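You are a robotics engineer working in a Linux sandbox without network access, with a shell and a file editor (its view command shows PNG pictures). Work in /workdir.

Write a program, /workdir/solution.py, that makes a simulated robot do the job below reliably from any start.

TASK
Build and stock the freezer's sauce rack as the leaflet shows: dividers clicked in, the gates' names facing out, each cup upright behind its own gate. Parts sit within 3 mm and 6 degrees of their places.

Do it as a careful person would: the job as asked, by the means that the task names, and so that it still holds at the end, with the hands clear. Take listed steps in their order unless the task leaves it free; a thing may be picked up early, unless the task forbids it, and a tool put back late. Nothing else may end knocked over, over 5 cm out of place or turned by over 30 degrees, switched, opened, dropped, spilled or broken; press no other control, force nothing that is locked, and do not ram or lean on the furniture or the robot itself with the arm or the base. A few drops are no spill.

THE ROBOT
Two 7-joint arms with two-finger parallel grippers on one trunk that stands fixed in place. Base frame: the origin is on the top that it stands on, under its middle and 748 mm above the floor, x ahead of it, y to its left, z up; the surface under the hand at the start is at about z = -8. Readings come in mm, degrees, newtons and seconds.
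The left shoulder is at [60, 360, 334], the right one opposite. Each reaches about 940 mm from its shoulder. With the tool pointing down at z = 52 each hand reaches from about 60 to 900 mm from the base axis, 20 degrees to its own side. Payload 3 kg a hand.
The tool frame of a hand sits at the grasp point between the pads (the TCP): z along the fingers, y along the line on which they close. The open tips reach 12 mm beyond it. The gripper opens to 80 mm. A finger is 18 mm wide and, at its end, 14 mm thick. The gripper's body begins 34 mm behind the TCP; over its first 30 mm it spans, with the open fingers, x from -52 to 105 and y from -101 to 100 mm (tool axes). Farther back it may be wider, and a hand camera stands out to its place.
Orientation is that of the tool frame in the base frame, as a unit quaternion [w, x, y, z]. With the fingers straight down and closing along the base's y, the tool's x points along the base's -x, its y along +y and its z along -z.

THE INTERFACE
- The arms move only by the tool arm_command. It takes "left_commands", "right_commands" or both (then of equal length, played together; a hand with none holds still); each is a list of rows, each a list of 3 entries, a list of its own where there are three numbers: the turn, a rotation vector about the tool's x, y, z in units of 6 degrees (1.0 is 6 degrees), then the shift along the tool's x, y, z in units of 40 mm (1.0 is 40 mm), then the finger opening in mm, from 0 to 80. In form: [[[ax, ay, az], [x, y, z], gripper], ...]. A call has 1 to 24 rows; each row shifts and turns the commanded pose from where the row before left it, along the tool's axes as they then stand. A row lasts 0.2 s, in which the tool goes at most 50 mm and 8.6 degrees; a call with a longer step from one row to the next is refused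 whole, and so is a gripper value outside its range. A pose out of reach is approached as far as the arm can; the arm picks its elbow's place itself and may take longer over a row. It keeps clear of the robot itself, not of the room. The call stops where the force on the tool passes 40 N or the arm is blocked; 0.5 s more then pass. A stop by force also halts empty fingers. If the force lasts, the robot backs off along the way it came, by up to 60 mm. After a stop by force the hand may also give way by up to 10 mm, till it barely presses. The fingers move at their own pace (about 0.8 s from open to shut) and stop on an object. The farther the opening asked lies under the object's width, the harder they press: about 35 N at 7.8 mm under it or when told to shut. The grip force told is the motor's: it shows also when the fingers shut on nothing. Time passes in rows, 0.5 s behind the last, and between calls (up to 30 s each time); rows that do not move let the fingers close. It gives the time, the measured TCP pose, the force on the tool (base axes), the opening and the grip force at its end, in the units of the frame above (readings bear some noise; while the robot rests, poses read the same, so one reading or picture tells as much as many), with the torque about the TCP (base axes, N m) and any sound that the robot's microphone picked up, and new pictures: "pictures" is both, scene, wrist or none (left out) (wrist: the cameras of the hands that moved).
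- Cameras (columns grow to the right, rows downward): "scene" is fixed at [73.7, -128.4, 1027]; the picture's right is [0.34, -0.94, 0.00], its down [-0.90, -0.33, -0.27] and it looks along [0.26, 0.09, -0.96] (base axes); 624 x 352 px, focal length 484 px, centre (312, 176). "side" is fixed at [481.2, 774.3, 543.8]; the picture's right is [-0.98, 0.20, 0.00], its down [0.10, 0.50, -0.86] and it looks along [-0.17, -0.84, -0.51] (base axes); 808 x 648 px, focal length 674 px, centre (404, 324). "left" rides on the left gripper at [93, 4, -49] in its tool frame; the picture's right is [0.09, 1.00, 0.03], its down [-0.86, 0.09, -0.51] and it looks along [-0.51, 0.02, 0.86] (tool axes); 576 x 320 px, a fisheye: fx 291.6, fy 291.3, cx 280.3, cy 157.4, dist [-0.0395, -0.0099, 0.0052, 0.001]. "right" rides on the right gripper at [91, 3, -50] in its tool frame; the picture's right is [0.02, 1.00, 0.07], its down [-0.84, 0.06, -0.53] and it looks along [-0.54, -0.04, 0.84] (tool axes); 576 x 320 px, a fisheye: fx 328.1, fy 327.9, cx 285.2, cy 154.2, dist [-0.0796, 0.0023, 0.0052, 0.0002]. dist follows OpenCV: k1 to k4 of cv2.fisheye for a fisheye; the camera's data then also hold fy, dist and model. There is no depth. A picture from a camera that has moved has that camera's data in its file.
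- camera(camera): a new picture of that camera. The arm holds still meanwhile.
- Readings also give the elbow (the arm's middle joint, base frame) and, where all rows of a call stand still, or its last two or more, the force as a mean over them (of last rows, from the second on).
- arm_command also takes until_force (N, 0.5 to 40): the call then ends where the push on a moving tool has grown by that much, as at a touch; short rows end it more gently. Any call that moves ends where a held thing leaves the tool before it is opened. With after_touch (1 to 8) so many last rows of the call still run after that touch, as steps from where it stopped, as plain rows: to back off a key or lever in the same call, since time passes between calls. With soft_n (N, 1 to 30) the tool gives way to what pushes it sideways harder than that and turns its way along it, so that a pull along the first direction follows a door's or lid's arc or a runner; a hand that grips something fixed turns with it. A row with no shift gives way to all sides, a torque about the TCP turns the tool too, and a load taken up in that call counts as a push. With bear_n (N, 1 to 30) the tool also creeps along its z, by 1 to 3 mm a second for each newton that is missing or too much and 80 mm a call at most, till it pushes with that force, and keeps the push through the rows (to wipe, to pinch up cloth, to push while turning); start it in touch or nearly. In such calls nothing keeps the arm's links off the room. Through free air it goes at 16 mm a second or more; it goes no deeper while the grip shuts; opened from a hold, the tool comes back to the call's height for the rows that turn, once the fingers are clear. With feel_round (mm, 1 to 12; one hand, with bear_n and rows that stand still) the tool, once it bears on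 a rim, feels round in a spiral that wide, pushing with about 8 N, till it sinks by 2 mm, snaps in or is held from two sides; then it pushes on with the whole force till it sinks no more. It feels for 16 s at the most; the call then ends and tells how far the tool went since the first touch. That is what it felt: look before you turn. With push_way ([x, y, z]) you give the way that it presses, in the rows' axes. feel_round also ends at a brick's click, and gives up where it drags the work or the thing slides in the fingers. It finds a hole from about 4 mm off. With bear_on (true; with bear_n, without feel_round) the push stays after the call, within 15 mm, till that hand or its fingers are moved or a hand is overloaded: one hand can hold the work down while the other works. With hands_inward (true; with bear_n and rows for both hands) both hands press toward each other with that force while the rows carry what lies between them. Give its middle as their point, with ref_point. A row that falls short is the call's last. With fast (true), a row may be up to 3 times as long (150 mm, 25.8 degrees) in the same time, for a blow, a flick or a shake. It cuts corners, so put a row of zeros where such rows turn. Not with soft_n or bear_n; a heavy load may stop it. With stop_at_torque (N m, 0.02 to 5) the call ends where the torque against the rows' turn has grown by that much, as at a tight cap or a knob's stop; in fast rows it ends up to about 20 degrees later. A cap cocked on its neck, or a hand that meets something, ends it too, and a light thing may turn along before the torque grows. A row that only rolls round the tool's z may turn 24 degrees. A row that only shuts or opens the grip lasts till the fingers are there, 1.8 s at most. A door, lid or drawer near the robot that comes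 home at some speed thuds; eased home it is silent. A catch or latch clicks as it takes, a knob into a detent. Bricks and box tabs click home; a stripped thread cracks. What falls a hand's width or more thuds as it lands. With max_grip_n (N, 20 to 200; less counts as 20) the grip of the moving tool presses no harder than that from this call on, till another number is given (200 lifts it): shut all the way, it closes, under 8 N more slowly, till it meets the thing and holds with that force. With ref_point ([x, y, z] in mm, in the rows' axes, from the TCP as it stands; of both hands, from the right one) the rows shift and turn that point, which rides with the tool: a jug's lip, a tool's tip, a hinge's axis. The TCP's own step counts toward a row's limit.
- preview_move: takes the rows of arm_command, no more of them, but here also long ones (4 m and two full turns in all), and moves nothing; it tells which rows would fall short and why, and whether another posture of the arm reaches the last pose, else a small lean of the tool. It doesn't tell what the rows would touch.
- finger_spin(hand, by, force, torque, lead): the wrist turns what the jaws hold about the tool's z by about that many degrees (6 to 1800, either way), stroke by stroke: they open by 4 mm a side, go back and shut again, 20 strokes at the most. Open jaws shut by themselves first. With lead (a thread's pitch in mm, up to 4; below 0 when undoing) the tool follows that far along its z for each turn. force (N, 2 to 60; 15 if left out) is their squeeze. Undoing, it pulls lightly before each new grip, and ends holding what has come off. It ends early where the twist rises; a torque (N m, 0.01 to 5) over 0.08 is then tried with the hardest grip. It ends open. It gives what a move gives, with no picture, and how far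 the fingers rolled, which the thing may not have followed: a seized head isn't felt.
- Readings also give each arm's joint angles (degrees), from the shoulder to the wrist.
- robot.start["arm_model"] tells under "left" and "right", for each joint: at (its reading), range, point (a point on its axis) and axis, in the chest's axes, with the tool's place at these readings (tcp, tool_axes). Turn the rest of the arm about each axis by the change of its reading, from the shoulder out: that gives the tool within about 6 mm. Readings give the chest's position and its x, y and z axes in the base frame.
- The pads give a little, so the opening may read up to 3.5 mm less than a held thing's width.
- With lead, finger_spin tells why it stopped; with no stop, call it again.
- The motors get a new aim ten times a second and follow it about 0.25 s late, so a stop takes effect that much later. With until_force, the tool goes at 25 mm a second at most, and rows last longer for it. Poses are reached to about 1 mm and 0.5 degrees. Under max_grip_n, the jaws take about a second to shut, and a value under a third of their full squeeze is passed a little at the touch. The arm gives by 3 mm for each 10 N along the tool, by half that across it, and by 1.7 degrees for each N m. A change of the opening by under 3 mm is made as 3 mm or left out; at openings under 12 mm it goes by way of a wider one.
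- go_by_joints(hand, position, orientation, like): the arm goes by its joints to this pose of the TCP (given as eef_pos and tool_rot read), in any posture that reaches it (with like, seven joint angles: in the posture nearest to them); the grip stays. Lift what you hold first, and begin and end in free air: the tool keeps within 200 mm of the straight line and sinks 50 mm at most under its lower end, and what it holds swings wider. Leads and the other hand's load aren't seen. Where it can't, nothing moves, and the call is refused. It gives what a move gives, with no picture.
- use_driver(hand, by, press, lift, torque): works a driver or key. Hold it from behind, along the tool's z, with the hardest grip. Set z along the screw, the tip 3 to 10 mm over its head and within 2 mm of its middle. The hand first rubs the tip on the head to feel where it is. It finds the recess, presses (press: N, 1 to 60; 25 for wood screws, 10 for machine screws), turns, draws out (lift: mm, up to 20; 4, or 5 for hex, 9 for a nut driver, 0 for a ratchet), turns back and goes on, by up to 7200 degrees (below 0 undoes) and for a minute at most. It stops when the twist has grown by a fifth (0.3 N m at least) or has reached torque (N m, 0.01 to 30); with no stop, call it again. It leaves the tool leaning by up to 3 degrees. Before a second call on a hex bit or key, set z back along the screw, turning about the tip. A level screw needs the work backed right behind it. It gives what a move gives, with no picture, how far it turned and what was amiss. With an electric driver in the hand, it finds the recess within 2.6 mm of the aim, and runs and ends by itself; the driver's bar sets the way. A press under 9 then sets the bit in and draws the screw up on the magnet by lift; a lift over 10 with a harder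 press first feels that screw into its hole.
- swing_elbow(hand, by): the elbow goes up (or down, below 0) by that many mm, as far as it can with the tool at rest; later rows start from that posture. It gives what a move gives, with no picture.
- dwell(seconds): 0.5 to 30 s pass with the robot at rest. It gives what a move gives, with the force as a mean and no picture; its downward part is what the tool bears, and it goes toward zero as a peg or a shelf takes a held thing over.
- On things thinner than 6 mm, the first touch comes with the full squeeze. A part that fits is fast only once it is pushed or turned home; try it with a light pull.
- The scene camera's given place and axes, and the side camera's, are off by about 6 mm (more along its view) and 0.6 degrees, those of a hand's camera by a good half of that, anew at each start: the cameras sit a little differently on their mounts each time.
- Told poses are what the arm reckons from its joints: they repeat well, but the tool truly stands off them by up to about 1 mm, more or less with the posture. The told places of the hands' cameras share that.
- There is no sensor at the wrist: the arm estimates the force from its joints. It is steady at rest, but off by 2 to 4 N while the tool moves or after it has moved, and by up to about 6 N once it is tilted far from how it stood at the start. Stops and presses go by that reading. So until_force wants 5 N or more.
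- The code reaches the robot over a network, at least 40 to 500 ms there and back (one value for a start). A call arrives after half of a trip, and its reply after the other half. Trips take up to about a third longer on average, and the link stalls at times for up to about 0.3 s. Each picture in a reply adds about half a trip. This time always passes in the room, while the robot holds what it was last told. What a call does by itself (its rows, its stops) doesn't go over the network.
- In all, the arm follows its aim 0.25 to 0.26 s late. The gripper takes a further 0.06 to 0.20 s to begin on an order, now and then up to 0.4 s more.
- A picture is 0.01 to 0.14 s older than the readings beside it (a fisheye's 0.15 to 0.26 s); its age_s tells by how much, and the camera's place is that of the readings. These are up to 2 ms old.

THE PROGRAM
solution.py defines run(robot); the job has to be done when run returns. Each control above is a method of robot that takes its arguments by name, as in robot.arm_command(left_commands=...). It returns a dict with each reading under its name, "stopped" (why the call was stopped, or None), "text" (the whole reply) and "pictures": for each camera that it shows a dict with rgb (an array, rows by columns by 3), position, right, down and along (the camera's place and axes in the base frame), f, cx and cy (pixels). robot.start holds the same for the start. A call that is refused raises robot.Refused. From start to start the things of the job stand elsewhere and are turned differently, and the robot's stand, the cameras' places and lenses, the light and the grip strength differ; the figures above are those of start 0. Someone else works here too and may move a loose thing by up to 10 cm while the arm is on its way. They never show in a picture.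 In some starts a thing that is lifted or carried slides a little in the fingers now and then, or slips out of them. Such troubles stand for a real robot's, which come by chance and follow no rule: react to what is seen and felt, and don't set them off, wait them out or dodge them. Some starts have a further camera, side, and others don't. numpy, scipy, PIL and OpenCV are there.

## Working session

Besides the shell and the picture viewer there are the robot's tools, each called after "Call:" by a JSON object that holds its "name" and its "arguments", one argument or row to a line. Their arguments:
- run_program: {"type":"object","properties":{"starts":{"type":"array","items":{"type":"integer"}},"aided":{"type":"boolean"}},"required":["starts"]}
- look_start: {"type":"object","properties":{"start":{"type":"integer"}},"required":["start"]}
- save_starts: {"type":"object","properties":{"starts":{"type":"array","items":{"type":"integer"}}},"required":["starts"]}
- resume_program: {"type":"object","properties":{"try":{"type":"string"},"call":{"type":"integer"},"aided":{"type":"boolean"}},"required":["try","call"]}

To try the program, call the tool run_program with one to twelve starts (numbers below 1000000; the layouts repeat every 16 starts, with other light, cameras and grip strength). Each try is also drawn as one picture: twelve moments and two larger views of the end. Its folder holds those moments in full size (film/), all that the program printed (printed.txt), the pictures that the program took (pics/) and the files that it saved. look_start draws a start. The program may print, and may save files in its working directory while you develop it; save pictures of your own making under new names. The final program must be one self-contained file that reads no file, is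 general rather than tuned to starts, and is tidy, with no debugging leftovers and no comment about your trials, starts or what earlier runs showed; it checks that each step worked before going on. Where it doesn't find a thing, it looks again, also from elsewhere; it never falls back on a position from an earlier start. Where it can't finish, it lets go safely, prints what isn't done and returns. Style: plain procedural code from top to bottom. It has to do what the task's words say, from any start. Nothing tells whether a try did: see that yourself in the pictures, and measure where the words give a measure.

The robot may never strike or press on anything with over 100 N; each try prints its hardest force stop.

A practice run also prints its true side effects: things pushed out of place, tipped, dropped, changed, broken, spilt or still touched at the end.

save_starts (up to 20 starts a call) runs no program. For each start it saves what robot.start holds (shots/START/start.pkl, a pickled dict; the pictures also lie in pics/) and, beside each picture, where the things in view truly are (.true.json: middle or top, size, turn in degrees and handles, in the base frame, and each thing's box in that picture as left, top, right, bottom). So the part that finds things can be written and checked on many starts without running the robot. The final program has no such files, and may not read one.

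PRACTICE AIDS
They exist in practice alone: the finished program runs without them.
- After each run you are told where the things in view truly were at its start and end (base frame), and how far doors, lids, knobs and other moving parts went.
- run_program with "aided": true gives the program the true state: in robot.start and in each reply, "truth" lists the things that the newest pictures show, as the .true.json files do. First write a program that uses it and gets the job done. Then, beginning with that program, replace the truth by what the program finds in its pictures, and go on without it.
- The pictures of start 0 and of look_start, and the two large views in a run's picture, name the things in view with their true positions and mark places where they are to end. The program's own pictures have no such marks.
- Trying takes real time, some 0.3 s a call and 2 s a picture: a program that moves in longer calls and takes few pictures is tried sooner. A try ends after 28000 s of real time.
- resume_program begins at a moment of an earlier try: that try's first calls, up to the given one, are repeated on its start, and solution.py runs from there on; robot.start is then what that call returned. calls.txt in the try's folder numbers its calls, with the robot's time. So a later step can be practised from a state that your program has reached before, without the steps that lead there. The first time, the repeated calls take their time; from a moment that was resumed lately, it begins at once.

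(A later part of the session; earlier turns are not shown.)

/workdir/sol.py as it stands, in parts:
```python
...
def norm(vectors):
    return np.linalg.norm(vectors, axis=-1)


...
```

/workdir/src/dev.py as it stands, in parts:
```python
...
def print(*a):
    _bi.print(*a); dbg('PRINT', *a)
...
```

```bash
cd /workdir; cat src/p5_job.py src/dev.py src/setup.py; cat ed.py lg.sh last.sh show.py inhand.py
```

```text
# ---------------------------------------------------------------- dividers, gates and back stops

PANEL_GRIP_DEPTH = 7.0
PANEL_OPENING = 18


def panel_options(kind, foot, yaws, leans):
    """Ways to stand over, and then to hold, a flat part whose foot is at this place."""
    hold = foot + (state["scale"] * PANEL[kind][1] - PANEL_GRIP_DEPTH) * UP
    above = hold + (state["clutter_z"] + 22 - foot[2]) * UP
    return [(abs(lean), (above, tool_down(yaw, lean)), (hold, tool_down(yaw, lean))) for yaw in yaws for lean in leans]


def yaw_and_lean(axes):
    yaw = yaw_of(axes[:, 1]) - 90
    return yaw, np.degrees(np.arcsin(axes[:, 2] @ heading(yaw)))


def seat_options(panel, grasp_axes, seat, seat_yaw):
    yaw, lean = yaw_and_lean(grasp_axes)
    flips = (0,) if panel["kind"] == "gate" else (0, 180)
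    return panel_options(panel["kind"], seat, [seat_yaw + yaw - panel["yaw"] + flip for flip in flips], [lean])


def holds_panel(hand):
    return 1.5 < opening(hand) < 7


def pick_panel(robot, hand, panel, seat, seat_yaw):
    options = []
    park(robot, OTHER[hand])
    for cost, above, hold in panel_options(panel["kind"], panel["foot"], (panel["yaw"], panel["yaw"] + 180),
                                           (0, -10, 10, -20, 20)):
        onward = ranked_postures(hand, seat_options(panel, hold[1], seat, seat_yaw))
        if onward:
            options.append((onward[0][0], above, hold))
    move(robot, hand, grip=PANEL_OPENING)
    chosen = approach(robot, hand, options)
    if not chosen:
        raise Unfinished(f"a {panel['kind']} is out of reach")
    _, above, hold = chosen
    move(robot, hand, hold[0] + 25 * UP)
    if not move(robot, hand, hold[0], step=5, until_force=12):
        raise Unfinished("touched")
    move(robot, hand, grip=0, max_grip_n=200)
    move(robot, hand, hold[0] + 15 * UP, step=4)
    move(robot, hand, above[0])
    half = state["scale"] * PANEL[panel["kind"]][0] / 2 * heading(panel["yaw"])
    state["load"][hand] = (panel["foot"] - TAB * UP + [half, -half] - hold[0]) @ hold[1]
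    return hold[1]


def feel_into_slot(robot, hand, home, yaw):
    """Lowers the held part at its place, then at places round it, till its tabs sink into the slots."""
    tab = state["scale"] * TAB
    offsets = sorted(((along, across) for along in np.arange(-8, 8.1, 2) for across in (0, -1.4, 1.4)),
                     key=lambda offset: np.hypot(offset[0], 2.5 * offset[1]))
    rim = home[2] + tab
    for along, across in offsets:
        spot = home + turn(2, yaw) @ [along, across, 0]
        move(robot, hand, np.r_[spot[:2], rim + 6])
        move(robot, hand, spot + 2 * UP, step=2, until_force=8)
        depth = measured_pose(hand)[0][2]
        if not holds_panel(hand):
            return False
        if depth < rim - 0.5 * tab:
            return True
        rim = max(rim, depth)
        move(robot, hand, np.r_[spot[:2], rim + 6], step=5)
    return False


def fit_panel(robot, panel, seat, seat_yaw):
    hand = nearer_hand(panel["foot"])
    grasp_axes = pick_panel(robot, hand, panel, seat, seat_yaw)
    take_view(robot, hand)
    chosen = approach(robot, hand, seat_options(panel, grasp_axes, seat, seat_yaw))
    if not chosen:
        raise Unfinished("seat out of reach")
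    _, above, home = chosen
    take_view(robot, hand)
    state["heard"] = ""
    if not feel_into_slot(robot, hand, home[0], seat_yaw):
        raise Unfinished("not in")
    move(robot, hand, np.r_[measured_pose(hand)[0][:2], home[0][2] - 9], step=1.5)
    move(robot, hand, measured_pose(hand)[0] - UP, step=3)
    move(robot, hand, grip=12)
    state["load"][hand] = np.zeros((0, 3))
    move(robot, hand, above[0])
    take_view(robot, hand)


# ---------------------------------------------------------------- cups

CUP_GRIP_DEPTH = 8.0


def finger_room(lid, yaw, gap, obstacles):
    """The room between the fingers, open by gap round a lid, and obstacles (x, y, radius)."""
    if not len(obstacles):
        return np.inf
    obstacles = np.array(obstacles)
    local = np.abs((obstacles[:, :2] - lid[:2]) @ turn(2, yaw)[:2, :2])
    outside = np.maximum(local - [FINGER_WIDTH / 2, gap / 2 + FINGER_THICKNESS], 0)
    return (norm(outside) - obstacles[:, 2]).min()


def cup_options(lid, gap, obstacles, leans):
    options = []
    for yaw in np.arange(0, 360, 10) + state["yaw"]:
        room = finger_room(lid, yaw, gap, obstacles)
        for lean in leans:
            axes = tool_down(yaw, lean)
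            hold = lid - state["scale"] * CUP_GRIP_DEPTH * UP - FINGER_TIP * axes[:, 2]
            above = np.r_[hold[:2], state["clutter_z"] + CUP_HEIGHT + 16]
            if room > 0:
                options.append((2 * abs(lean) + 5 * max(0, 8 - room), (above, axes), (hold, axes)))
    return options


def stock_cup(robot, cup, cups, place, obstacles):
    width = 2 * CUP_RADIUS * state["scale"]
    hand = nearer_hand(cup["lid"])
    if norm(cup["lid"][:2] - state["shoulder"][hand][:2]) < 135: hand = OTHER[hand]
    move(robot, hand, grip=width + 14)
    chosen = approach(robot, hand, cup_options(cup["lid"], width + 14, [(*c["lid"][:2], width / 2) for c in cups if c is not cup], (0, -10, 10)))
    if not chosen:
        print("cup out of reach"); return
    _, above, hold = chosen
    take_view(robot, hand)
    move(robot, hand, hold[0] + 15 * UP)
    if not move(robot, hand, hold[0], step=4, until_force=8):
        print("touched cup"); move(robot, hand, above[0]); return
    move(robot, hand, grip=0, max_grip_n=20)
    take_view(robot, hand)
    move(robot, hand, above[0], step=12)
    state["load"][hand] = (cup["lid"] - CUP_HEIGHT * UP + 20 * heading(np.arange(0, 360, 90)) - hold[0]) @ hold[1]
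    chosen = approach(robot, hand, cup_options(place, width + 5, obstacles, [yaw_and_lean(hold[1])[1]]))
    if not chosen:
        raise Unfinished("place out of reach")
    _, above, hold = chosen
    take_view(robot, hand)
    move(robot, hand, hold[0] + 50 * UP)
    move(robot, hand, hold[0] - 0.5 * UP, step=4, until_force=8)
    move(robot, hand, grip=width + 5)
    state["load"][hand] = np.zeros((0, 3))
    move(robot, hand, above[0], step=12)
    take_view(robot, hand)


# ---------------------------------------------------------------- the job

def begin(robot):
    start = robot.start
    state.clear()
    state.update(reading=start, heard="", clutter_z=80.0, leaflet=(np.array([470.0, 0, 0]), 0.0, 450),
                 mount={camera: np.zeros(6) for camera in start["pictures"]},
                 aim={}, grip={}, load={}, shoulder={}, camera_on_tool={})
    for hand in HANDS:
        position, axes = state["aim"][hand] = measured_pose(hand)
        picture = start["pictures"][hand]
        state["camera_on_tool"][hand] = ((picture["position"] - position) @ axes, picture["along"] @ axes)
        state["shoulder"][hand] = np.add(start["chest position"], start["arm_model"][hand]["point"][0])
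        state["grip"][hand] = 80
        state["load"][hand] = np.zeros((0, 3))
    for hand in HANDS:
        position = state["aim"][hand][0]
        move(robot, hand, np.array([min(position[0], 560), position[1], 380]), step=40)


def do_job(robot):
    begin(robot)
    find_plate(robot)
    calibrate(robot)
    lanes = read_leaflet(robot)
    survey(robot)
    panels = find_panels(robot)
    dividers = sorted([p for p in panels if p["kind"] == "divider"], key=lambda p: p["foot"][1])
    for panel, v in zip(dividers, (-1.5, -0.5, 0.5, 1.5)):
        fit_panel(robot, panel, on_plate(np.mean(DIVIDER_SLOTS_U), v * LANE), state["yaw"])
    for (colour, count), v in zip(lanes, (1, 0, -1)):
        fit_panel(robot, [p for p in panels if p["colour"] == colour][0], on_plate(0, v * LANE), state["yaw"] - 90)
    for (colour, count), v, panel in zip(lanes, (1, 0, -1), [p for p in panels if p["kind"] == "stop"]):
        fit_panel(robot, panel, on_plate(CROSS_SLOTS_U[count], v * LANE), state["yaw"] - 90)
    look(robot, "right", np.array([280., -280, 0]), 450, [0], 0)
    park(robot, "right")
    cups = find_cups(robot)
    obstacles = [(*on_plate(CROSS_SLOTS_U[count], v * LANE + w)[:2], WALL / 2) for (_, count), v in zip(lanes, (1, 0, -1)) for w in np.linspace(-24, 24, 13)]
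    for (colour, count), v in sorted(zip(lanes, (1, 0, -1)), key=lambda lane: lane[0][1]):
        for u, cup in zip(CUPS_U[:count], [c for c in cups if c["colour"] == colour]):
            place = on_plate(u, v * LANE, CUP_HEIGHT)
            stock_cup(robot, cup, cups, place, obstacles)
            cups = [c for c in cups if c is not cup]
            obstacles.append((*place[:2], CUP_RADIUS * state["scale"]))
    look(robot, "right", on_plate(90, 0, 20), 280, [state["yaw"]], 5)
    look(robot, "right", on_plate(50, 0, 20), 260, [state["yaw"]], 40)
    park(robot, "right")


def run(robot):
    try:
        do_job(robot)
    except Unfinished as reason:
        print("Not done:", reason)


# ---- development recorder
import pickle as _pk, time as _tm, sys as _sys, traceback as _tb, builtins as _bi
_LOG = open('log.txt', 'w')
def dbg(*a):
    _bi.print(*a, file=_LOG); _LOG.flush()
def print(*a):
    _bi.print(*a); dbg('PRINT', *a)
np.set_printoptions(suppress=True, linewidth=200, precision=2)
class _Spy:
    def __init__(s, robot):
        s.r = robot; s.start = robot.start; s.Refused = robot.Refused; s.n = 0; s.rec = []
    def __getattr__(s, name):
        def call(**kw):
            f = _sys._getframe(1); st = []
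            while f and f.f_code.co_name != 'run':
                st.append(f.f_code.co_name); f = f.f_back
            where = '<'.join(x for x in st if x not in ('move', 'go_to_posture', 'travel', 'do_job', 'take_view'))
            try:
                r = getattr(s.r, name)(**kw)
            except s.Refused as e:
                dbg(s.n, 'REFUSED', name, where, np.round(kw.get('like', 0)), e); raise
            s.n += 1
            h = kw.get('hand') or ('left' if 'left_commands' in kw else 'right')
            ex = [l[:160] for l in r['text'].split('\n') if not l.startswith(('left_', 'right_', 'chest', 't:', 'taken', 'head pan', 'stops so far')) and 'joints allow' not in l]
            if name == 'camera':
                p = dict(r['pictures'][kw['camera']])
                s.rec.append(dict(n=s.n, where=where, camera=kw['camera'], pic=p, truth=r.get('truth'), reading={k: v for k, v in state['reading'].items() if k not in ('pictures', 'truth')}))
                dbg(s.n, 'camera', kw['camera'], where)
            elif name == 'preview_move':
                dbg(s.n, 'preview', where, ex)
            elif name != 'dwell':
                dbg(s.n, r['t'], name[:3], h[0], where, r[h + '_eef_pos'], 'F', r[h + '_ft_force'], 'o', r[h + '_opening'], r[h + '_grasp_force'], 'q', np.round(r[h + '_joint angles']).astype(int).tolist(), ex or '')
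            elif ex: dbg(s.n, 'dwell', ex)
            return r
        return call
_run = run
def run(robot):
    spy = _Spy(robot); t0 = _tm.time(); c0 = _tm.process_time()
    try:
        _run(spy)
    except Exception:
        dbg(_tb.format_exc()); raise
    finally:
        dbg('real', _tm.time() - t0, 'cpu', _tm.process_time() - c0, {k: state.get(k) for k in ('origin', 'yaw', 'scale', 'mount', 'leaflet')})
        _pk.dump(dict(rec=spy.rec, state={k: v for k, v in state.items() if k != 'reading'}), open('rec.pkl', 'wb'))
def setup(robot):
    start = robot.start
    state.update(reading=robot.dwell(seconds=0.5), heard="", clutter_z=61.0, leaflet=(np.array([520.0, 0, 0]), 7.0, 215), scale=1.03, origin=np.array([231.78, -10.48, 6.2]), yaw=7.59,
                 mount={c: np.zeros(6) for c in ('left', 'right', 'scene', 'side')}, aim={}, grip={}, load={}, shoulder={}, camera_on_tool={})
    for hand in HANDS:
        state["aim"][hand] = measured_pose(hand)
        state["camera_on_tool"][hand] = (np.array([92, 3, -50.]), np.array([-.52, 0, .85]))
        state["shoulder"][hand] = np.array([60, 360 * SIDE[hand], 334.])
        state["grip"][hand] = 80 if opening(hand) > 10 else 0
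        state["load"][hand] = np.zeros((0, 3))
def sub(f, a, b, n=1):
    p = '/workdir/src/' + f; s = open(p).read()
    assert s.count(a) >= 1 and (n == 0 or s.count(a) == n), (f, s.count(a), a[:60])
    open(p, 'w').write(s.replace(a, b))
def func(f, name, new):
    import re
    p = '/workdir/src/' + f; s = open(p).read()
    m = re.search(r'^def %s\(.*?(?=\n\n\n|\Z)' % name, s, re.S | re.M); assert m, name
    new = new.strip('\n')
    open(p, 'w').write(s[:m.start()] + new + s[m.end():] if new else s[:m.start()] + s[m.end() + 3:])
#!/bin/bash
# lg.sh run from to
awk -v a=$2 -v b=$3 '{ if ($1+0>0) n=$1+0; if (n>=a && n<=b) print }' /workdir/runs/$1/log.txt | grep -v -E " dwell|every row" | sed -E -e "s/'(head pan|stops so far)[^']*',? ?//g" -e "s/ \[\]//" -e "s/stopped in row ([0-9]+) \((left|right) hand\): the force on the tool changed.*/TOUCH/" -e 's/<(fit_panel|stock_cup)//' -e 's/, /,/g' | if [ -z "$4" ]; then sed -E 's/ q \[[^]]*\]//'; else cat; fi | cut -c1-${W:-190}
ls -d /workdir/runs/* | tail -${1:-1}
import pickle,sys
from mont import mont
ims=[];N=[]
for a in sys.argv[3:]:
    run,ns=a.split(':');R={r['n']:r for r in pickle.load(open(f'runs/{run}/rec.pkl','rb'))['rec']}
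    for n in ns.split(','):
        n=int(n);n=sorted(R)[n] if n<0 else n
        im=R[n]['pic']['rgb'];ims.append(im if R[n]['camera'] in('left','right') else im[::-1,::-1]);N.append(f'{run}:{n}')
mont(ims,int(sys.argv[1]),'v/a.png',float(sys.argv[2]),names=N)
import pickle,sys,numpy as np
from scipy.spatial.transform import Rotation
np.set_printoptions(suppress=True,linewidth=200,precision=1)
for run in sys.argv[1:]:
    R=pickle.load(open(f'runs/{run}/rec.pkl','rb'))['rec'];print(run);line=''
    for r in R:
        h=r['camera']
        if h not in('left','right') or r['reading'][h+'_grasp_force']<5: continue
        p=np.array(r['reading'][h+'_eef_pos']);w,x,y,z=r['reading'][h+'_tool_rot'];A=Rotation.from_quat([x,y,z,w]).as_matrix()
        t=min(r['truth'],key=lambda t:np.linalg.norm(t['centre']-p))
        line+=f"{r['n']}:{t['name'].split()[-1][:3]}{((t['centre']-p)@A).round().astype(int).tolist()} t{t['tilt']} o{r['reading'][h+'_opening']} | ".replace(', ',',')
    print(line)
```

```bash
cd /workdir; ls runs; ls runs/009_start0; python3 inhand.py 009_start0 009_start5 009_start12; ./lg.sh 009_start0 318 346; cat mont.py; cat shots/0/pics/000_scene.true.json | head -c 1500
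```

```text
002_start0
003_start0
004_start0
005_start0
007_start0
008_start0
009_start0
009_start12
009_start5
calls.txt
film
film.png
log.txt
pics
printed.txt
rec.pkl
solution.py
009_start0
85:div[-2,0,13] t0 o4.0 | 89:div[-1,0,14] t0 o4.0 | 107:div[-5,-1,13] t0 o4.0 | 111:div[-3,-1,13] t0 o4.0 | 129:div[-5,0,13] t0 o4.0 | 133:div[-4,-1,13] t0 o4.0 | 152:div[0,0,14] t0 o4.0 | 158:div[0,-1,14] t0 o4.0 | 177:gat[-6,0,12] t0 o4.0 | 181:gat[-5,0,13] t0 o4.0 | 199:gat[0,0,15] t0 o4.0 | 203:gat[1,0,14] t0 o4.0 | 221:gat[0,-1,24] t0 o3.1 | 225:gat[0,0,23] t0 o3.1 | 264:sto[0,0,22] t0 o4.0 | 268:sto[1,1,22] t0 o4.0 | 286:sto[-1,0,21] t0 o4.0 | 290:sto[1,1,22] t0 o4.0 | 311:sto[-1,1,22] t0 o4.0 | 315:sto[1,1,21] t0 o4.0 | 349:cup[0,0,24] t0 o52.1 | 357:cup[0,0,26] t0 o51.5 | 373:cup[-1,-1,25] t0 o52.1 | 381:cup[0,0,25] t0 o51.8 | 397:cup[0,-1,24] t0 o51.8 | 402:cup[1,0,25] t0 o51.8 | 418:cup[0,0,25] t0 o51.8 | 423:cup[0,-1,26] t0 o51.8 | 439:cup[0,-1,24] t0 o51.5 | 444:cup[0,-1,24] t0 o51.5 | 
009_start5
85:div[0,0,13] t0 o3.7 | 89:div[0,0,14] t0 o3.7 | 107:div[0,0,14] t0 o3.7 | 111:div[0,0,13] t0 o3.7 | 129:div[-1,0,13] t0 o3.7 | 133:div[0,-1,13] t0 o3.7 | 151:div[0,0,29] t0 o2.5 | 155:div[0,0,28] t0 o2.5 | 
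009_start12
86:div[0,0,13] t0 o3.9 | 93:div[1,0,13] t0 o3.9 | 112:div[1,1,12] t0 o3.9 | 119:div[1,1,13] t0 o3.9 | 137:div[-4,-1,12] t0 o3.9 | 141:div[-5,0,12] t0 o3.9 | 159:div[-3,0,13] t0 o3.9 | 163:div[-2,0,12] t0 o3.9 | 182:gat[0,1,13] t0 o3.9 | 186:gat[0,0,13] t0 o3.9 | 204:gat[0,0,14] t0 o3.9 | 208:gat[0,1,14] t0 o3.9 | 226:gat[1,0,12] t0 o3.9 | 230:gat[1,0,13] t0 o3.9 | 248:sto[0,0,31] t0 o2.8 | 252:sto[0,-1,30] t0 o2.8 | 
318 394.4 arm r feel_into_slot [358.7,-58.5,61.9] F [-0.9,0.2,1.1] o 4.0 35.1
319 395.2 arm r feel_into_slot [358.3,-56.5,61.8] F [-2.2,-0.6,1.5] o 4.0 34.9
320 397.2 arm r feel_into_slot [358.5,-57.3,48.1] F [-0.3,-0.2,3.8] o 4.0 35.3
321 399.4 arm r fit_panel [358.7,-57.3,46.0] F [-4.2,-9.7,31.2] o 4.0 35.5
322 400.7 arm r fit_panel [358.6,-57.2,46.0] F [-2.0,-2.6,9.1] o 4.0 35.1
323 402.1 arm r fit_panel [358.6,-57.3,46.0] F [-0.7,-0.4,3.2] o 11.8 0.1
324 403.5 arm r fit_panel [358.2,-58.9,122.8] F [-1.7,-2.2,-0.1] o 11.8 0.1
326 camera right fit_panel
327 407.4 go_ r approach<look [329.1,-263.0,359.2] F [-0.2,0.5,0.5] o 11.8 0.1
329 camera right look
330 410.3 go_ r park [455.6,-415.9,377.4] F [-1.6,-0.1,0.8] o 11.8 0.1
331 camera scene truth<find_cups
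332 camera side truth<find_cups
333 412.0 arm r stock_cup [455.6,-415.7,377.3] F [-1.6,-0.2,0.7] o 69.4 0.1
334 415.2 go_ r approach [531.3,-360.8,288.4] F [-1.2,-1.7,2.2] o 69.4 0.0
334 REFUSED go_by_joints approach [ -53.  -14.   66.  166. -146.  -24.   -7.] it found no way there; nothing moved
335 416.9 go_ r approach [428.1,-269.3,173.3] F [0.0,-0.4,3.1] o 69.4 0.0
335 REFUSED go_by_joints approach [ -53.  -14.   66.  166. -146.  -24.   -7.] it found no way there; nothing moved
336 418.2 go_ r approach [332.8,-257.2,130.6] F [-1.2,-0.3,3.6] o 69.4 0.1
336 REFUSED go_by_joints approach [ -53.  -14.   66.  166. -146.  -24.   -7.] it found no way there; nothing moved
337 419.5 go_ r approach [280.9,-264.4,119.8] F [-1.6,0.7,3.1] o 69.4 0.0
337 REFUSED go_by_joints approach [ -53.  -14.   66.  166. -146.  -24.   -7.] it found no way there; nothing moved
337 REFUSED go_by_joints approach [ -53.  -14.   66.  166. -146.  -24.  -17.] it found no way there; nothing moved
338 420.7 go_ r approach [254.2,-269.8,117.4] F [-0.5,-1.3,1.1] o 69.4 0.0
338 REFUSED go_by_joints approach [ -53.  -14.   66.  166. -146.  -24.  -17.] it found no way there; nothing moved
338 REFUSED go_by_joints approach [ -53.  -14.   66.  166. -146.  -24.    3.] it found no way there; nothing moved
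339 421.9 go_ r approach [242.3,-273.5,117.0] F [-0.3,-0.6,1.7] o 69.4 0.0
339 REFUSED go_by_joints approach [ -53.  -14.   66.  166. -146.  -24.    3.] it found no way there; nothing moved
339 REFUSED go_by_joints approach [ -53.  -14.   66.  166. -146.  -24.  -27.] it found no way there; nothing moved
339 REFUSED go_by_joints approach [ -53.  -15.   65.  166. -144.  -23.  -17.] it found no way there; nothing moved
339 REFUSED go_by_joints approach [ -53.  -14.   66.  166. -146.  -24.   13.] it found no way there; nothing moved
339 REFUSED go_by_joints approach [ -53.  -15.   65.  166. -144.  -23.    3.] it found no way there; nothing moved
339 REFUSED go_by_joints approach [ -53.  -14.   66.  166. -146.  -24.  -37.] it found no way there; nothing moved
339 REFUSED go_by_joints approach [ -53.  -15.   65.  166. -144.  -23.  -22.] it found no way there; nothing moved
339 REFUSED go_by_joints approach [ -53.  -15.   65.  166. -143.  -23.  -14.] it found no way there; nothing moved
339 REFUSED go_by_joints approach [ -53.  -14.   66.  166. -146.  -24.  -47.] it found no way there; nothing moved
339 REFUSED go_by_joints approach [ -53.  -15.   65.  166. -144.  -23.  -27.] it found no way there; nothing moved
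339 REFUSED go_by_joints approach [ -53.  -15.   65.  166. -143.  -23.  -16.] it found no way there; nothing moved
339 REFUSED go_by_joints approach [ -53.  -14.   66.  166. -146.  -24.  -57.] it found no way there; nothing moved
339 REFUSED go_by_joints approach [ -53.  -15.   65.  166. -144.  -23.  -32.] it found no way there; nothing moved
339 REFUSED go_by_joints approach [ -53.  -15.   65.  166. -143.  -23.  -19.] it found no way there; nothing moved
PRINT cup out of reach
340 424.4 arm r stock_cup [242.3,-273.5,117.0] F [-0.3,-0.6,1.6] o 69.4 0.1
341 429.7 go_ r approach [310.7,-406.6,117.2] F [-2.3,0.6,2.3] o 69.4 0.0
344 camera right stock_cup
345 432.7 arm r stock_cup [310.7,-407.2,52.7] F [-3.1,0.5,1.5] o 69.4 0.1
346 434.1 arm r stock_cup [311.3,-406.5,37.4] F [-0.7,-1.4,1.5] o 69.4 0.1
import pickle,cv2,numpy as np,sys
def mont(ims,cols,out,scale=1.5,rot=True,names=None):
    L=[]
    for i,im in enumerate(ims):
        im=np.ascontiguousarray(im[::-1,::-1,::-1] if rot else im[:,:,::-1])
        im=cv2.resize(im,None,fx=scale,fy=scale,interpolation=cv2.INTER_CUBIC if scale>=1 else cv2.INTER_AREA)
        if names: cv2.putText(im,str(names[i]),(5,20),0,0.6,(255,0,255),2)
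        L.append(im)
    H=max(i.shape[0] for i in L);W=max(i.shape[1] for i in L)
    L=[cv2.copyMakeBorder(i,0,H-i.shape[0],0,W-i.shape[1],0) for i in L]
    while len(L)%cols: L.append(np.zeros_like(L[0]))
    cv2.imwrite(out,np.vstack([np.hstack(L[j:j+cols]) for j in range(0,len(L),cols)]))
if __name__=='__main__':
    P=pickle.load(open(sys.argv[1],'rb'))
    D={p[0]:p[1] for p in P}
    n=sys.argv[3].split(',')
    mont([D[k]['rgb'] for k in n],2,sys.argv[2],float(sys.argv[4]) if len(sys.argv)>4 else 1.5,names=n)
{"time_s": 0.0, "things": [{"name": "red marinara gate", "centre": [513.0, -260.0, 18.0], "size": [53.0, 10.0, 42.0], "yaw": 101.0, "tilt": 0, "foot_top_z": [-3.0, 39.0], "box": [424, 136, 451, 147]}, {"name": "black back stop", "centre": [502.0, -182.0, 25.0], "size": [53.0, 10.0, 57.0], "yaw": 98.0, "tilt": 0, "foot_top_z": [-3.0, 54.0], "box": [389, 126, 417, 141]}, {"name": "red marinara cup", "centre": [375.0, -282.0, 13.0], "size": [55.0, 55.0, 41.0], "yaw": -88.0, "tilt": 0, "foot_top_z": [-8.0, 34.0], "box": [417, 188, 443, 214]}, {"name": "red marinara cup", "centre": [352.0, -171.0, 13.0], "size": [55.0, 55.0, 41.0], "yaw": -93.0, "tilt": 0, "foot_top_z": [-8.0, 34.0], "box": [365, 181, 390, 207]}, {"name": "red marinara cup", "centre": [376.0, -367.0, 13.0], "size": [55.0, 55.0, 41.0], "yaw": -75.0, "tilt": 0, "foot_top_z": [-8.0, 34.0], "box": [454, 201, 482, 227]}, {"name": "yellow alfredo gate", "centre": [444.0, -190.0, 18.0], "size": [53.0, 10.0, 42.0], "yaw": -82.0, "tilt": 0, "foot_top_z": [-3.0, 39.0], "box": [385, 154, 411, 165]}, {"name": "black back stop", "centre": [455.0, -268.0, 25.0], "size": [53.0, 10.0, 57.0], "yaw": -78.0, "tilt": 0, "foot_top_z": [-3.0, 54.0], "box": [420, 159, 449, 172]}, {"name": "yellow alfredo cup", "centre":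 [230.0, -278.0, 13.0], "size": [55.0, 55.0, 41.0], "yaw": -10.0, "tilt": 0, "foot_top_z": [-8.0, 34.0], "box": [395, 251, 422, 278]}, {"name": "green pesto gate", "centre": [524.0, -338.0, 18.0], "size": [53.0, 10.0, 42.
```

View /workdir/start0/pics/000_side.png

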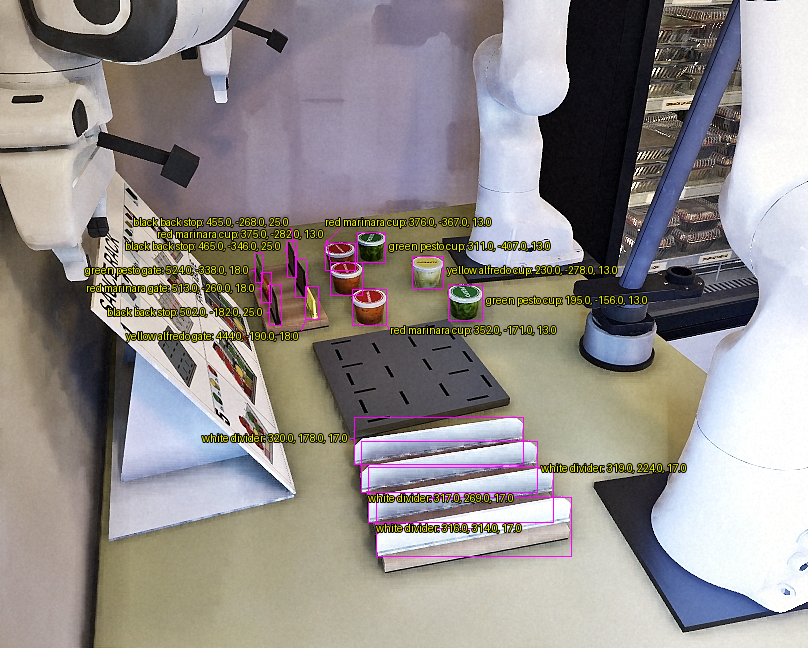

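```bash
cd /workdir; ./lg.sh 009_start0 76 124 q; ./lg.sh 009_start0 168 192 q
```

```text
76 98.8 arm l pick_panel [373.6,236.7,216.1] F [0.9,0.7,0.9] o 18.3 0.1 q [15,-8,2,145,10,73,13] 
77 100.8 go_ l approach<pick_panel [320.3,178.5,107.2] F [0.0,-0.9,0.1] o 18.3 0.0 q [23,-6,12,165,14,29,22] 
79 102.1 arm l pick_panel [320.1,178.8,55.5] F [-1.1,-1.2,0.2] o 18.3 0.2 q [23,7,12,164,15,18,21] 
80 103.7 arm l pick_panel [320.2,177.6,30.9] F [-0.7,-1.6,-0.7] o 18.3 0.1 q [23,13,12,163,14,13,21] 
81 104.7 arm l pick_panel [320.1,177.9,30.9] F [-0.4,-0.7,-0.6] o 4.0 35.4 q [23,13,12,163,14,13,21] 
82 106.1 arm l pick_panel [319.9,178.2,45.8] F [-0.4,-1.7,-1.3] o 4.0 34.6 q [23,9,12,164,15,16,21] 
83 107.5 arm l pick_panel [319.1,178.3,108.3] F [0.6,-1.0,-1.4] o 4.0 35.0 q [23,-6,12,165,15,30,22] 
85 camera left fit_panel
86 110.7 go_ l approach [340.1,-94.4,107.5] F [-0.9,-0.1,-0.6] o 4.0 34.5 q [41,21,15,127,5,37,59] 
89 camera left fit_panel
90 113.5 arm l feel_into_slot [340.4,-94.6,46.3] F [0.7,-1.9,-0.3] o 4.0 35.3 q [42,30,14,126,4,30,59] 
91 115.6 arm l feel_into_slot [340.5,-94.0,33.0] F [1.1,-1.7,0.0] o 4.0 34.7 q [43,32,14,126,3,28,59] 
92 117.8 arm l fit_panel [340.7,-94.4,30.1] F [-4.2,5.3,21.3] o 4.0 35.3 q [42,32,14,126,3,28,59] ['heard: snap']
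93 119.0 arm l fit_panel [340.7,-94.4,30.1] F [0.3,-1.3,3.0] o 4.0 34.4 q [42,32,14,126,3,28,59] 
94 120.5 arm l fit_panel [340.5,-94.3,29.2] F [1.6,-2.1,-0.4] o 11.8 0.0 q [42,32,14,125,3,28,59] 
95 122.0 arm l fit_panel [340.1,-94.1,108.2] F [-0.8,0.0,-0.9] o 11.8 0.1 q [41,21,16,127,5,37,59] 
97 camera left fit_panel
98 124.4 arm l pick_panel [340.2,-94.4,108.1] F [-0.7,-0.1,-1.0] o 18.0 0.1 q [41,21,16,127,6,37,59] 
99 126.4 go_ l approach<pick_panel [319.1,224.4,108.0] F [0.9,-1.3,-0.3] o 18.0 0.1 q [19,-6,6,163,14,41,14] 
101 127.8 arm l pick_panel [319.1,223.8,55.7] F [-1.5,-0.9,-0.5] o 18.0 0.0 q [25,6,0,162,18,31,11] 
102 129.4 arm l pick_panel [319.0,224.0,30.9] F [0.0,-1.1,0.6] o 18.0 0.1 q [25,12,2,161,20,26,9] 
103 130.4 arm l pick_panel [319.0,224.0,31.0] F [0.1,-1.3,0.7] o 4.0 34.6 q [25,12,2,161,20,26,9] 
104 131.8 arm l pick_panel [318.5,224.2,45.4] F [1.5,-0.9,-2.6] o 4.0 35.2 q [25,9,1,162,19,29,10] 
105 133.2 arm l pick_panel [317.9,224.1,107.8] F [1.2,-0.4,-2.3] o 4.0 35.9 q [25,-5,0,163,13,41,15] 
107 camera left fit_panel
108 136.4 go_ l approach [331.5,-30.3,107.0] F [1.3,-1.7,-1.0] o 4.0 34.9 q [35,16,16,134,19,42,43] 
111 camera left fit_panel
112 139.2 arm l feel_into_slot [331.1,-29.7,46.3] F [0.3,-1.0,0.3] o 4.0 34.5 q [35,26,16,133,18,35,42] 
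113 141.3 arm l feel_into_slot [331.8,-30.1,32.5] F [1.1,-1.1,0.5] o 4.0 35.1 q [36,28,15,132,18,33,41] 
114 143.5 arm l fit_panel [332.1,-30.1,30.5] F [-8.8,7.4,28.3] o 4.0 34.6 q [36,28,15,132,18,33,41] ['heard: snap']
115 144.7 arm l fit_panel [332.1,-30.1,30.5] F [-0.9,0.0,4.5] o 4.0 35.2 q [36,28,15,132,18,33,41] 
116 146.2 arm l fit_panel [332.0,-29.9,29.5] F [0.3,-0.9,1.2] o 11.8 0.1 q [36,28,15,132,18,33,41] 
117 147.7 arm l fit_panel [330.9,-30.0,106.6] F [-0.3,0.0,-2.1] o 11.8 0.1 q [34,16,16,134,18,42,43] 
119 camera left fit_panel
120 150.1 arm l pick_panel [331.1,-30.1,107.4] F [-0.3,-0.3,-2.3] o 18.0 0.2 q [34,16,16,134,18,42,43] 
121 151.9 go_ l approach<pick_panel [317.0,269.8,107.8] F [0.1,-3.7,-0.9] o 18.0 0.1 q [8,-8,10,166,12,41,8] 
123 153.2 arm l pick_panel [317.1,269.5,55.1] F [-0.3,-2.5,1.0] o 18.0 0.2 q [8,5,10,165,12,30,8] 
124 154.8 arm l pick_panel [317.0,269.0,31.0] F [0.4,-1.7,-0.9] o 18.0 0.1 q [8,11,10,164,12,25,8] 
168 212.7 arm r pick_panel [455.4,-415.5,377.6] F [-0.9,-0.5,1.4] o 18.3 0.0 q [-8,-28,0,140,0,68,-8] 
169 215.1 go_ r approach<pick_panel [512.4,-259.5,108.1] F [-1.6,-1.0,2.2] o 18.3 0.1 q [8,12,2,142,38,33,55] 
171 216.4 arm r pick_panel [513.4,-260.0,56.6] F [-0.4,0.0,2.7] o 18.3 0.0 q [6,20,4,140,44,27,49] 
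172 218.0 arm r pick_panel [512.7,-259.8,31.6] F [-0.3,0.7,2.7] o 18.3 0.0 q [6,24,5,138,46,25,46] 
173 219.0 arm r pick_panel [512.7,-259.8,31.6] F [-0.7,0.9,3.0] o 4.0 35.4 q [6,24,5,138,46,25,46] 
174 220.4 arm r pick_panel [512.7,-259.8,46.8] F [-1.2,-0.1,-0.4] o 4.0 35.2 q [6,22,4,139,45,26,47] 
175 222.0 arm r pick_panel [512.7,-259.6,108.5] F [-1.0,-0.1,-1.5] o 4.0 34.8 q [8,12,2,142,38,33,55] 
177 camera right fit_panel
178 225.7 go_ r approach [223.3,53.7,109.0] F [1.1,-0.3,1.7] o 4.0 34.9 q [52,15,19,135,-18,50,-13] 
181 camera right fit_panel
182 228.5 arm r feel_into_slot [223.6,53.7,47.7] F [-0.8,0.1,2.4] o 4.0 35.3 q [53,24,16,133,-24,44,-8] 
183 230.6 arm r feel_into_slot [223.0,53.5,33.5] F [-0.1,0.8,2.1] o 4.0 35.4 q [54,26,16,133,-25,42,-7] 
184 232.8 arm r fit_panel [223.3,53.9,30.9] F [-5.2,-7.9,24.9] o 4.0 34.4 q [54,27,15,133,-25,42,-7] 
185 234.0 arm r fit_panel [223.3,54.0,30.9] F [-1.0,-2.4,6.6] o 4.0 35.1 q [54,27,16,133,-25,42,-7] 
186 235.9 arm r fit_panel [223.2,54.0,30.9] F [-0.7,0.2,2.8] o 11.8 0.0 q [54,27,16,133,-25,42,-7] 
187 237.4 arm r fit_panel [223.4,53.1,108.0] F [0.0,-0.5,1.1] o 11.8 0.1 q [51,15,20,135,-18,50,-13] 
189 camera right fit_panel
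190 239.8 arm r pick_panel [223.3,53.2,108.2] F [-0.7,-0.3,1.7] o 18.0 0.0 q [51,15,20,135,-18,50,-13] 
191 242.0 go_ r approach<pick_panel [444.1,-190.0,108.8] F [-1.0,1.3,0.2] o 18.0 0.1 q [16,5,7,153,-2,22,-73] 
```

```bash
cd /workdir; python3 -c "
import pickle,numpy as np
R=pickle.load(open('runs/009_start0/rec.pkl','rb'))['rec']
for r in R:
    if r['n'] in (85,89,97,107,111,119,129,133,141,152,158,166,177,181,189):
        h=r['camera'];p=np.array(r['reading'][h+'_eef_pos'])
        print(r['n'],p,r['reading'][h+'_tool_rot'],[(t['centre'],t['yaw']) for t in sorted(r['truth'],key=lambda t:np.linalg.norm(t['centre']-p))[:3]])
"; ./lg.sh 009_start0 124 166
```

```text
85 [319.1 178.3 108.3] [-0.088, -0.009, 0.996, -0.001] [([319.0, 178.0, 95.0], 91.0), ([319.0, 223.0, 17.0], 92.0), ([317.0, 269.0, 17.0], 92.0)]
89 [340.1 -94.4 107.5] [-0.085, -0.065, 0.994, -0.005] [([339.0, -95.0, 94.0], 97.0), ([352.0, -171.0, 13.0], -93.0), ([444.0, -190.0, 18.0], -82.0)]
97 [340.1 -94.1 108.2] [-0.086, -0.065, 0.994, -0.005] [([340.0, -95.0, 17.0], 98.0), ([352.0, -171.0, 13.0], -93.0), ([444.0, -190.0, 18.0], -82.0)]
107 [317.9 224.1 107.8] [-0.174, -0.017, 0.985, -0.001] [([318.0, 223.0, 94.0], 92.0), ([317.0, 269.0, 17.0], 92.0), ([316.0, 314.0, 17.0], 92.0)]
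111 [331.5 -30.3 107. ] [-0.174, -0.063, 0.983, -0.01] [([330.0, -31.0, 94.0], 97.0), ([340.0, -95.0, 17.0], 98.0), ([352.0, -171.0, 13.0], -93.0)]
119 [330.9 -30.  106.6] [-0.174, -0.063, 0.983, -0.01] [([331.0, -31.0, 17.0], 97.0), ([340.0, -95.0, 17.0], 98.0), ([352.0, -171.0, 13.0], -93.0)]
129 [316.6 269.1 107.9] [-0.174, -0.018, 0.985, -0.005] [([317.0, 269.0, 94.0], 92.0), ([316.0, 314.0, 17.0], 92.0), ([331.0, -31.0, 17.0], 97.0)]
133 [323.8  35.4 107.4] [-0.173, -0.064, 0.983, -0.012] [([323.0, 34.0, 94.0], 97.0), ([331.0, -31.0, 17.0], 97.0), ([340.0, -95.0, 17.0], 98.0)]
141 [321.8  34.7 108. ] [-0.172, -0.064, 0.983, -0.012] [([322.0, 34.0, 17.0], 98.0), ([331.0, -31.0, 17.0], 97.0), ([340.0, -95.0, 17.0], 98.0)]
152 [316.  314.4 107.7] [0.001, 1.0, 0.018, 0.0] [([316.0, 314.0, 94.0], 92.0), ([322.0, 34.0, 17.0], 98.0), ([331.0, -31.0, 17.0], 97.0)]
158 [314.5  98.6 107.7] [-0.002, -0.066, 0.998, -0.001] [([315.0, 98.0, 94.0], -82.0), ([322.0, 34.0, 17.0], 98.0), ([331.0, -31.0, 17.0], 97.0)]
166 [314.3  98.6 107.8] [0.001, -0.067, 0.998, 0.0] [([314.0, 98.0, 17.0], -82.0), ([322.0, 34.0, 17.0], 98.0), ([331.0, -31.0, 17.0], 97.0)]
177 [ 512.7 -259.6  108.5] [-0.133, 0.626, 0.76, 0.11] [([513.0, -261.0, 95.0], 101.0), ([454.0, -268.0, 25.0], -78.0), ([502.0, -182.0, 25.0], 98.0)]
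181 [223.3  53.7 109. ] [0.112, 0.74, -0.651, 0.129] [([223.0, 54.0, 95.0], -83.0), ([322.0, 34.0, 17.0], 98.0), ([314.0, 98.0, 17.0], -82.0)]
189 [223.4  53.1 108. ] [0.112, 0.741, -0.649, 0.131] [([223.0, 54.0, 17.0], -83.0), ([322.0, 34.0, 17.0], 98.0), ([314.0, 98.0, 17.0], -82.0)]
124 154.8 arm l pick_panel [317.0,269.0,31.0] F [0.4,-1.7,-0.9] o 18.0 0.1 
125 155.8 arm l pick_panel [316.9,269.1,30.8] F [0.4,-1.4,-1.1] o 4.0 34.9 
126 157.2 arm l pick_panel [316.9,268.9,46.0] F [-0.3,-2.6,-3.2] o 4.0 34.7 
127 158.7 arm l pick_panel [316.6,269.1,107.9] F [0.4,-3.4,-2.8] o 4.0 34.8 
129 camera left fit_panel
130 162.2 go_ l approach [323.8,35.4,107.4] F [-0.3,-2.3,-2.0] o 4.0 35.1 
133 camera left fit_panel
134 165.8 arm l feel_into_slot [323.2,34.4,47.1] F [-0.8,-1.5,-0.6] o 4.0 34.6 
135 167.8 arm l feel_into_slot [322.7,34.4,32.3] F [-0.4,-0.9,0.0] o 4.0 34.9 
136 170.0 arm l fit_panel [322.8,34.4,30.1] F [-7.8,3.9,25.9] o 4.0 35.5 ['heard: snap']
137 171.2 arm l fit_panel [322.8,34.5,30.1] F [-1.3,-0.7,3.8] o 4.0 35.0 
138 172.7 arm l fit_panel [322.8,34.5,30.0] F [-0.3,-1.6,-0.1] o 11.8 0.1 
139 174.1 arm l fit_panel [321.8,34.7,108.0] F [-0.2,-0.8,-2.3] o 11.8 0.0 
141 camera left fit_panel
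142 176.6 arm l pick_panel [322.0,34.6,107.7] F [-0.1,-0.8,-2.2] o 18.0 0.0 
143 178.9 go_ l approach<pick_panel [446.0,143.1,104.8] F [-0.8,-2.1,-0.1] o 18.0 0.0 
144 181.2 go_ l approach<pick_panel [315.9,314.2,108.1] F [0.9,-2.1,1.2] o 18.0 0.0 
146 182.5 arm l pick_panel [315.7,314.5,55.9] F [-0.2,-1.5,-0.7] o 18.0 0.1 
147 184.2 arm l pick_panel [316.1,314.5,30.9] F [0.7,-0.9,1.1] o 18.0 0.0 
148 185.4 arm l pick_panel [316.0,314.4,31.1] F [-0.5,-1.5,4.0] o 4.0 34.9 
149 186.8 arm l pick_panel [316.0,314.5,46.1] F [-1.0,-0.8,-0.9] o 4.0 35.0 
150 188.2 arm l pick_panel [316.0,314.4,107.7] F [-1.0,-1.2,-3.1] o 4.0 35.3 
152 camera left fit_panel
152 REFUSED go_by_joints approach [ -2.  -5.  36. 159.  76. -10.  50.] it found no way there; nothing moved
153 191.4 go_ l approach [407.9,323.7,130.9] F [-0.5,-1.8,-2.0] o 4.0 34.6 
154 193.1 go_ l approach [465.9,242.2,191.4] F [0.2,-0.7,-0.6] o 4.0 35.1 
155 195.7 go_ l approach [314.5,98.6,107.7] F [0.5,-1.4,-1.2] o 4.0 35.1 
158 camera left fit_panel
159 198.6 arm l feel_into_slot [314.8,98.5,46.8] F [-0.1,-1.9,0.2] o 4.0 35.3 
160 200.6 arm l feel_into_slot [314.1,98.7,32.8] F [-0.7,-2.7,0.5] o 4.0 35.5 
161 202.8 arm l fit_panel [313.6,98.8,30.5] F [-8.6,2.0,27.9] o 4.0 35.5 ['heard: snap']
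162 204.1 arm l fit_panel [313.6,98.8,30.5] F [-0.3,-1.5,4.4] o 4.0 35.4 
163 205.5 arm l fit_panel [313.6,98.9,30.4] F [-0.2,-2.5,1.2] o 11.8 0.0 
164 206.9 arm l fit_panel [314.3,98.6,107.8] F [0.6,-2.1,-2.2] o 11.8 0.1 
166 camera left fit_panel
```

```bash
cd /workdir; python3 -c "
import pickle,numpy as np
R=pickle.load(open('runs/009_start0/rec.pkl','rb'))['rec']
for r in R:
    if r['n']>166 and r['truth']:
        d=sorted([t['centre'][:2] for t in r['truth'] if 'div' in t['name']],key=lambda c:c[1])
        if d: print(r['n'],str(np.array(d).astype(int).tolist()).replace(' ',''),end=' ')
"; echo; ./lg.sh 009_start0 214 254
```

```text
177 [[340,-95],[331,-31],[322,34],[314,98]] 181 [[340,-95],[331,-31],[322,34],[314,98]] 189 [[340,-95],[331,-31],[322,34],[314,98]] 199 [[340,-95],[331,-31],[322,34],[314,98]] 203 [[340,-95],[331,-31],[322,34],[314,98]] 211 [[340,-95],[331,-31],[322,34],[314,98]] 221 [[340,-95],[331,-31],[322,34],[314,98]] 225 [[340,-95],[331,-31],[322,34],[314,98]] 254 [[338,-93],[330,-29],[322,36],[315,100]] 264 [[338,-93],[330,-29],[322,36],[315,100]] 268 [[338,-93],[330,-29],[322,36],[315,100]] 276 [[338,-93],[330,-29],[322,36],[315,100]] 286 [[338,-93],[330,-29],[322,36],[315,100]] 290 [[338,-93],[330,-29],[322,36],[315,100]] 301 [[338,-93],[330,-29],[322,36],[315,100]] 311 [[338,-93],[330,-29],[322,36],[315,100]] 315 [[338,-93],[330,-29],[322,36],[315,100]] 326 [[338,-93],[330,-29],[323,36],[315,100]] 329 [[338,-93],[330,-29],[323,36],[315,100]] 331 [[338,-93],[330,-29],[323,36],[315,100]] 332 [[338,-93],[330,-29],[323,36],[315,100]] 344 [[338,-93],[330,-29],[323,36],[315,100]] 349 [[338,-93],[330,-29],[323,36],[315,100]] 357 [[338,-93],[330,-29],[323,36],[315,100]] 363 [[338,-93],[330,-29],[323,36],[315,100]] 368 [[338,-93],[330,-29],[323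,36],[315,100]] 373 [[338,-93],[330,-29],[323,36],[315,100]] 381 [[338,-93],[330,-29],[323,36],[315,100]] 387 [[338,-93],[330,-29],[323,36],[315,100]] 392 [[338,-93],[330,-29],[323,36],[315,100]] 397 [[338,-93],[330,-29],[323,36],[315,100]] 402 [[338,-93],[330,-29],[323,36],[315,100]] 408 [[338,-93],[330,-29],[323,36],[315,100]] 413 [[338,-93],[330,-29],[323,36],[315,100]] 418 [[338,-93],[330,-29],[323,36],[315,100]] 423 [[338,-93],[330,-29],[323,36],[315,100]] 429 [[338,-93],[330,-29],[323,36],[315,100]] 434 [[338,-93],[330,-29],[323,36],[315,100]] 439 [[338,-93],[330,-29],[323,36],[315,100]] 444 [[338,-93],[330,-29],[323,36],[315,100]] 450 [[338,-93],[330,-29],[323,36],[315,100]] 453 [[338,-93],[330,-29],[323,36],[315,100]] 456 [[338,-93],[330,-29],[323,36],[315,100]] 
215 270.5 arm r pick_panel [523.9,-337.8,56.8] F [-2.4,0.3,1.8] o 18.0 0.0 
216 272.1 arm r pick_panel [524.3,-337.9,32.3] F [0.9,0.7,2.8] o 18.0 0.1 
217 273.3 arm r pick_panel [524.2,-337.9,32.4] F [0.9,0.7,3.1] o 4.0 35.1 
218 274.8 arm r pick_panel [523.9,-337.9,47.0] F [-1.3,0.2,0.8] o 3.1 34.9 
219 276.2 arm r pick_panel [523.9,-338.1,108.9] F [0.8,0.6,0.3] o 3.1 35.3 
221 camera right fit_panel
222 281.3 go_ r approach [239.8,-74.8,109.0] F [0.3,-0.6,1.9] o 3.1 34.7 
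225 camera right fit_panel
226 284.1 arm r feel_into_slot [240.1,-75.5,47.2] F [-0.7,1.1,3.3] o 3.1 34.9 
227 285.9 arm r feel_into_slot [240.7,-75.0,40.3] F [-0.6,-1.6,4.4] o 3.1 35.1 ["TOUCH
228 286.9 arm r feel_into_slot [240.2,-75.0,47.3] F [0.3,-0.6,1.7] o 3.1 35.1 
229 287.8 arm r feel_into_slot [239.9,-74.6,47.3] F [0.5,-2.8,1.8] o 3.1 34.6 
230 289.6 arm r feel_into_slot [239.8,-74.2,40.3] F [-0.2,-4.9,4.0] o 3.1 35.1 ["TOUCH
231 290.8 arm r feel_into_slot [239.7,-74.2,46.3] F [0.2,-6.6,-1.7] o 3.1 35.1 
232 291.6 arm r feel_into_slot [240.0,-75.1,47.3] F [-2.2,0.1,-0.2] o 3.1 34.9 
233 293.3 arm r feel_into_slot [240.3,-74.8,40.2] F [-1.9,-1.0,1.6] o 3.1 34.6 ["TOUCH
234 294.3 arm r feel_into_slot [240.4,-75.9,46.9] F [-0.4,5.4,-1.3] o 3.1 34.9 
235 295.2 arm r feel_into_slot [239.6,-76.0,47.8] F [-0.4,0.3,0.1] o 3.1 34.6 
236 296.9 arm r feel_into_slot [239.6,-75.7,40.1] F [-1.4,0.4,2.7] o 3.1 35.0 ["TOUCH
237 297.9 arm r feel_into_slot [238.6,-75.0,47.6] F [-0.2,0.0,1.6] o 3.1 34.5 
238 298.7 arm r feel_into_slot [240.3,-74.6,47.1] F [-0.1,-0.7,1.0] o 3.1 35.2 
239 300.6 arm r feel_into_slot [240.9,-74.9,40.2] F [-0.3,-0.5,3.2] o 3.1 35.5 ["TOUCH
240 301.6 arm r feel_into_slot [241.3,-75.2,46.4] F [-1.8,0.3,-0.3] o 3.1 35.4 
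241 302.4 arm r feel_into_slot [240.2,-74.0,47.3] F [-0.3,-8.2,0.3] o 3.1 35.3 
242 304.2 arm r feel_into_slot [240.4,-74.0,40.6] F [0.5,-6.4,3.5] o 3.1 35.6 ["TOUCH
243 305.2 arm r feel_into_slot [239.3,-71.0,45.4] F [0.2,-8.3,-1.0] o 3.1 34.5 
244 306.0 arm r feel_into_slot [239.6,-73.1,47.6] F [-3.8,8.1,2.5] o 3.1 34.6 
245 307.2 arm r feel_into_slot [239.7,-72.9,47.4] F [-1.3,1.1,1.2] o 3.1 34.2 ["TOUCH
246 308.2 arm r feel_into_slot [241.1,-76.5,53.4] F [-1.6,6.8,-0.3] o 3.1 35.0 
247 309.1 arm r feel_into_slot [239.2,-73.5,53.1] F [-0.5,-0.6,0.2] o 3.1 34.4 
248 311.4 arm r feel_into_slot [238.7,-72.8,40.2] F [0.7,-0.3,0.7] o 3.1 35.3 ["TOUCH
249 313.9 arm r fit_panel [238.8,-72.5,39.8] F [-0.7,-0.8,2.0] o 3.1 34.9 ['stopped in row 10 (right hand): the force on the tool passed its limit at 46 N (the readings are from after the st
250 314.7 arm r fit_panel [238.9,-72.3,39.7] F [-1.3,0.1,4.0] o 3.1 35.2
251 316.2 arm r fit_panel [238.9,-72.1,38.7] F [-1.2,0.6,2.0] o 12.1 0.1
252 317.7 arm r fit_panel [240.6,-75.1,109.4] F [-0.8,2.0,0.1] o 12.1 0.0
254 camera right fit_panel
```

```bash
cd /workdir; grep camera runs/009_start5/log.txt | head -26 | tr '\n' ';'; python3 - <<'E'
import pickle,glob,numpy as np
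for s in sorted(glob.glob('shots/*/start.pkl'),key=lambda p:int(p.split('/')[1])):
    d=pickle.load(open(s,'rb'));print(s.split('/')[1],np.round(d['left_eef_pos']),np.round(d['right_eef_pos']),list(d['pictures'])[-1], end=' | ')
E
nproc; free -g | head -2
```

```text
6 camera left look<find_plate;9 camera left look<calibrate;12 camera left look<calibrate;15 camera left look<calibrate;18 camera left look<calibrate;21 camera left look<calibrate;24 camera left look<calibrate;28 camera right look<calibrate;31 camera right look<calibrate;34 camera right look<calibrate;37 camera right look<calibrate;40 camera right look<calibrate;43 camera right look<calibrate;46 camera right look<read_leaflet;50 camera left look<survey;54 camera right look<survey;55 camera scene truth<find_panels;56 camera side truth<find_panels;59 camera right look<find_panels;62 camera right look<find_panels;65 camera right look<find_panels;69 camera left look<find_panels;72 camera left look<find_panels;75 camera left look<find_panels;85 camera left fit_panel;89 camera left fit_panel;0 [656. 165. 299.] [ 550. -358.  330.] side | 1 [543. 144. 279.] [ 609. -300.  246.] side | 2 [501. 236. 298.] [ 566. -240.  263.] side | 3 [571. -49. 312.] [ 438. -512.  338.] side | 4 [616. 169. 258.] [ 497. -293.  272.] side | 5 [609.  19. 320.] [ 506. -463.  245.] side | 6 [548. 206. 318.] [ 498. -255.  252.] side | 7 [659.  -0. 304.] [ 432. -508.  315.] side | 8 [533.  67. 326.] [ 417. -339.  284.] side | 9 [517. 146. 327.] [ 452. -246.  330.] side | 10 [591.  47. 278.] [ 529. -370.  311.] side | 11 [552.  90. 305.] [ 524. -410.  258.] side | 12 [472. 112. 251.] [ 695. -360.  250.] side | 13 [538. 156. 321.] [ 694. -360.  241.] side | 14 [586. 111. 305.] [ 493. -456.  276.] side | 15 [560.  73. 342.] [ 583. -352.  304.]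 side | 16 [577. 142. 248.] [ 510. -350.  233.] side | 17 [622. 119. 325.] [ 579. -389.  260.] side | 35 [522.  -6. 246.] [ 476. -502.  338.] side | 100 [674. 157. 324.] [ 574. -332.  246.] side | 1001 [649. 153. 341.] [ 586. -323.  285.] side | 54321 [641. 198. 300.] [ 529. -346.  257.] side | 2
               total        used        free      shared  buff/cache   available
Mem:               3           0           3           0           0           3
```

```bash
cd /workdir; python3 show.py 3 1.0 009_start5:46,50,54,59,62,65,69,72,75,85,89,155
```

```text
(no output)
```

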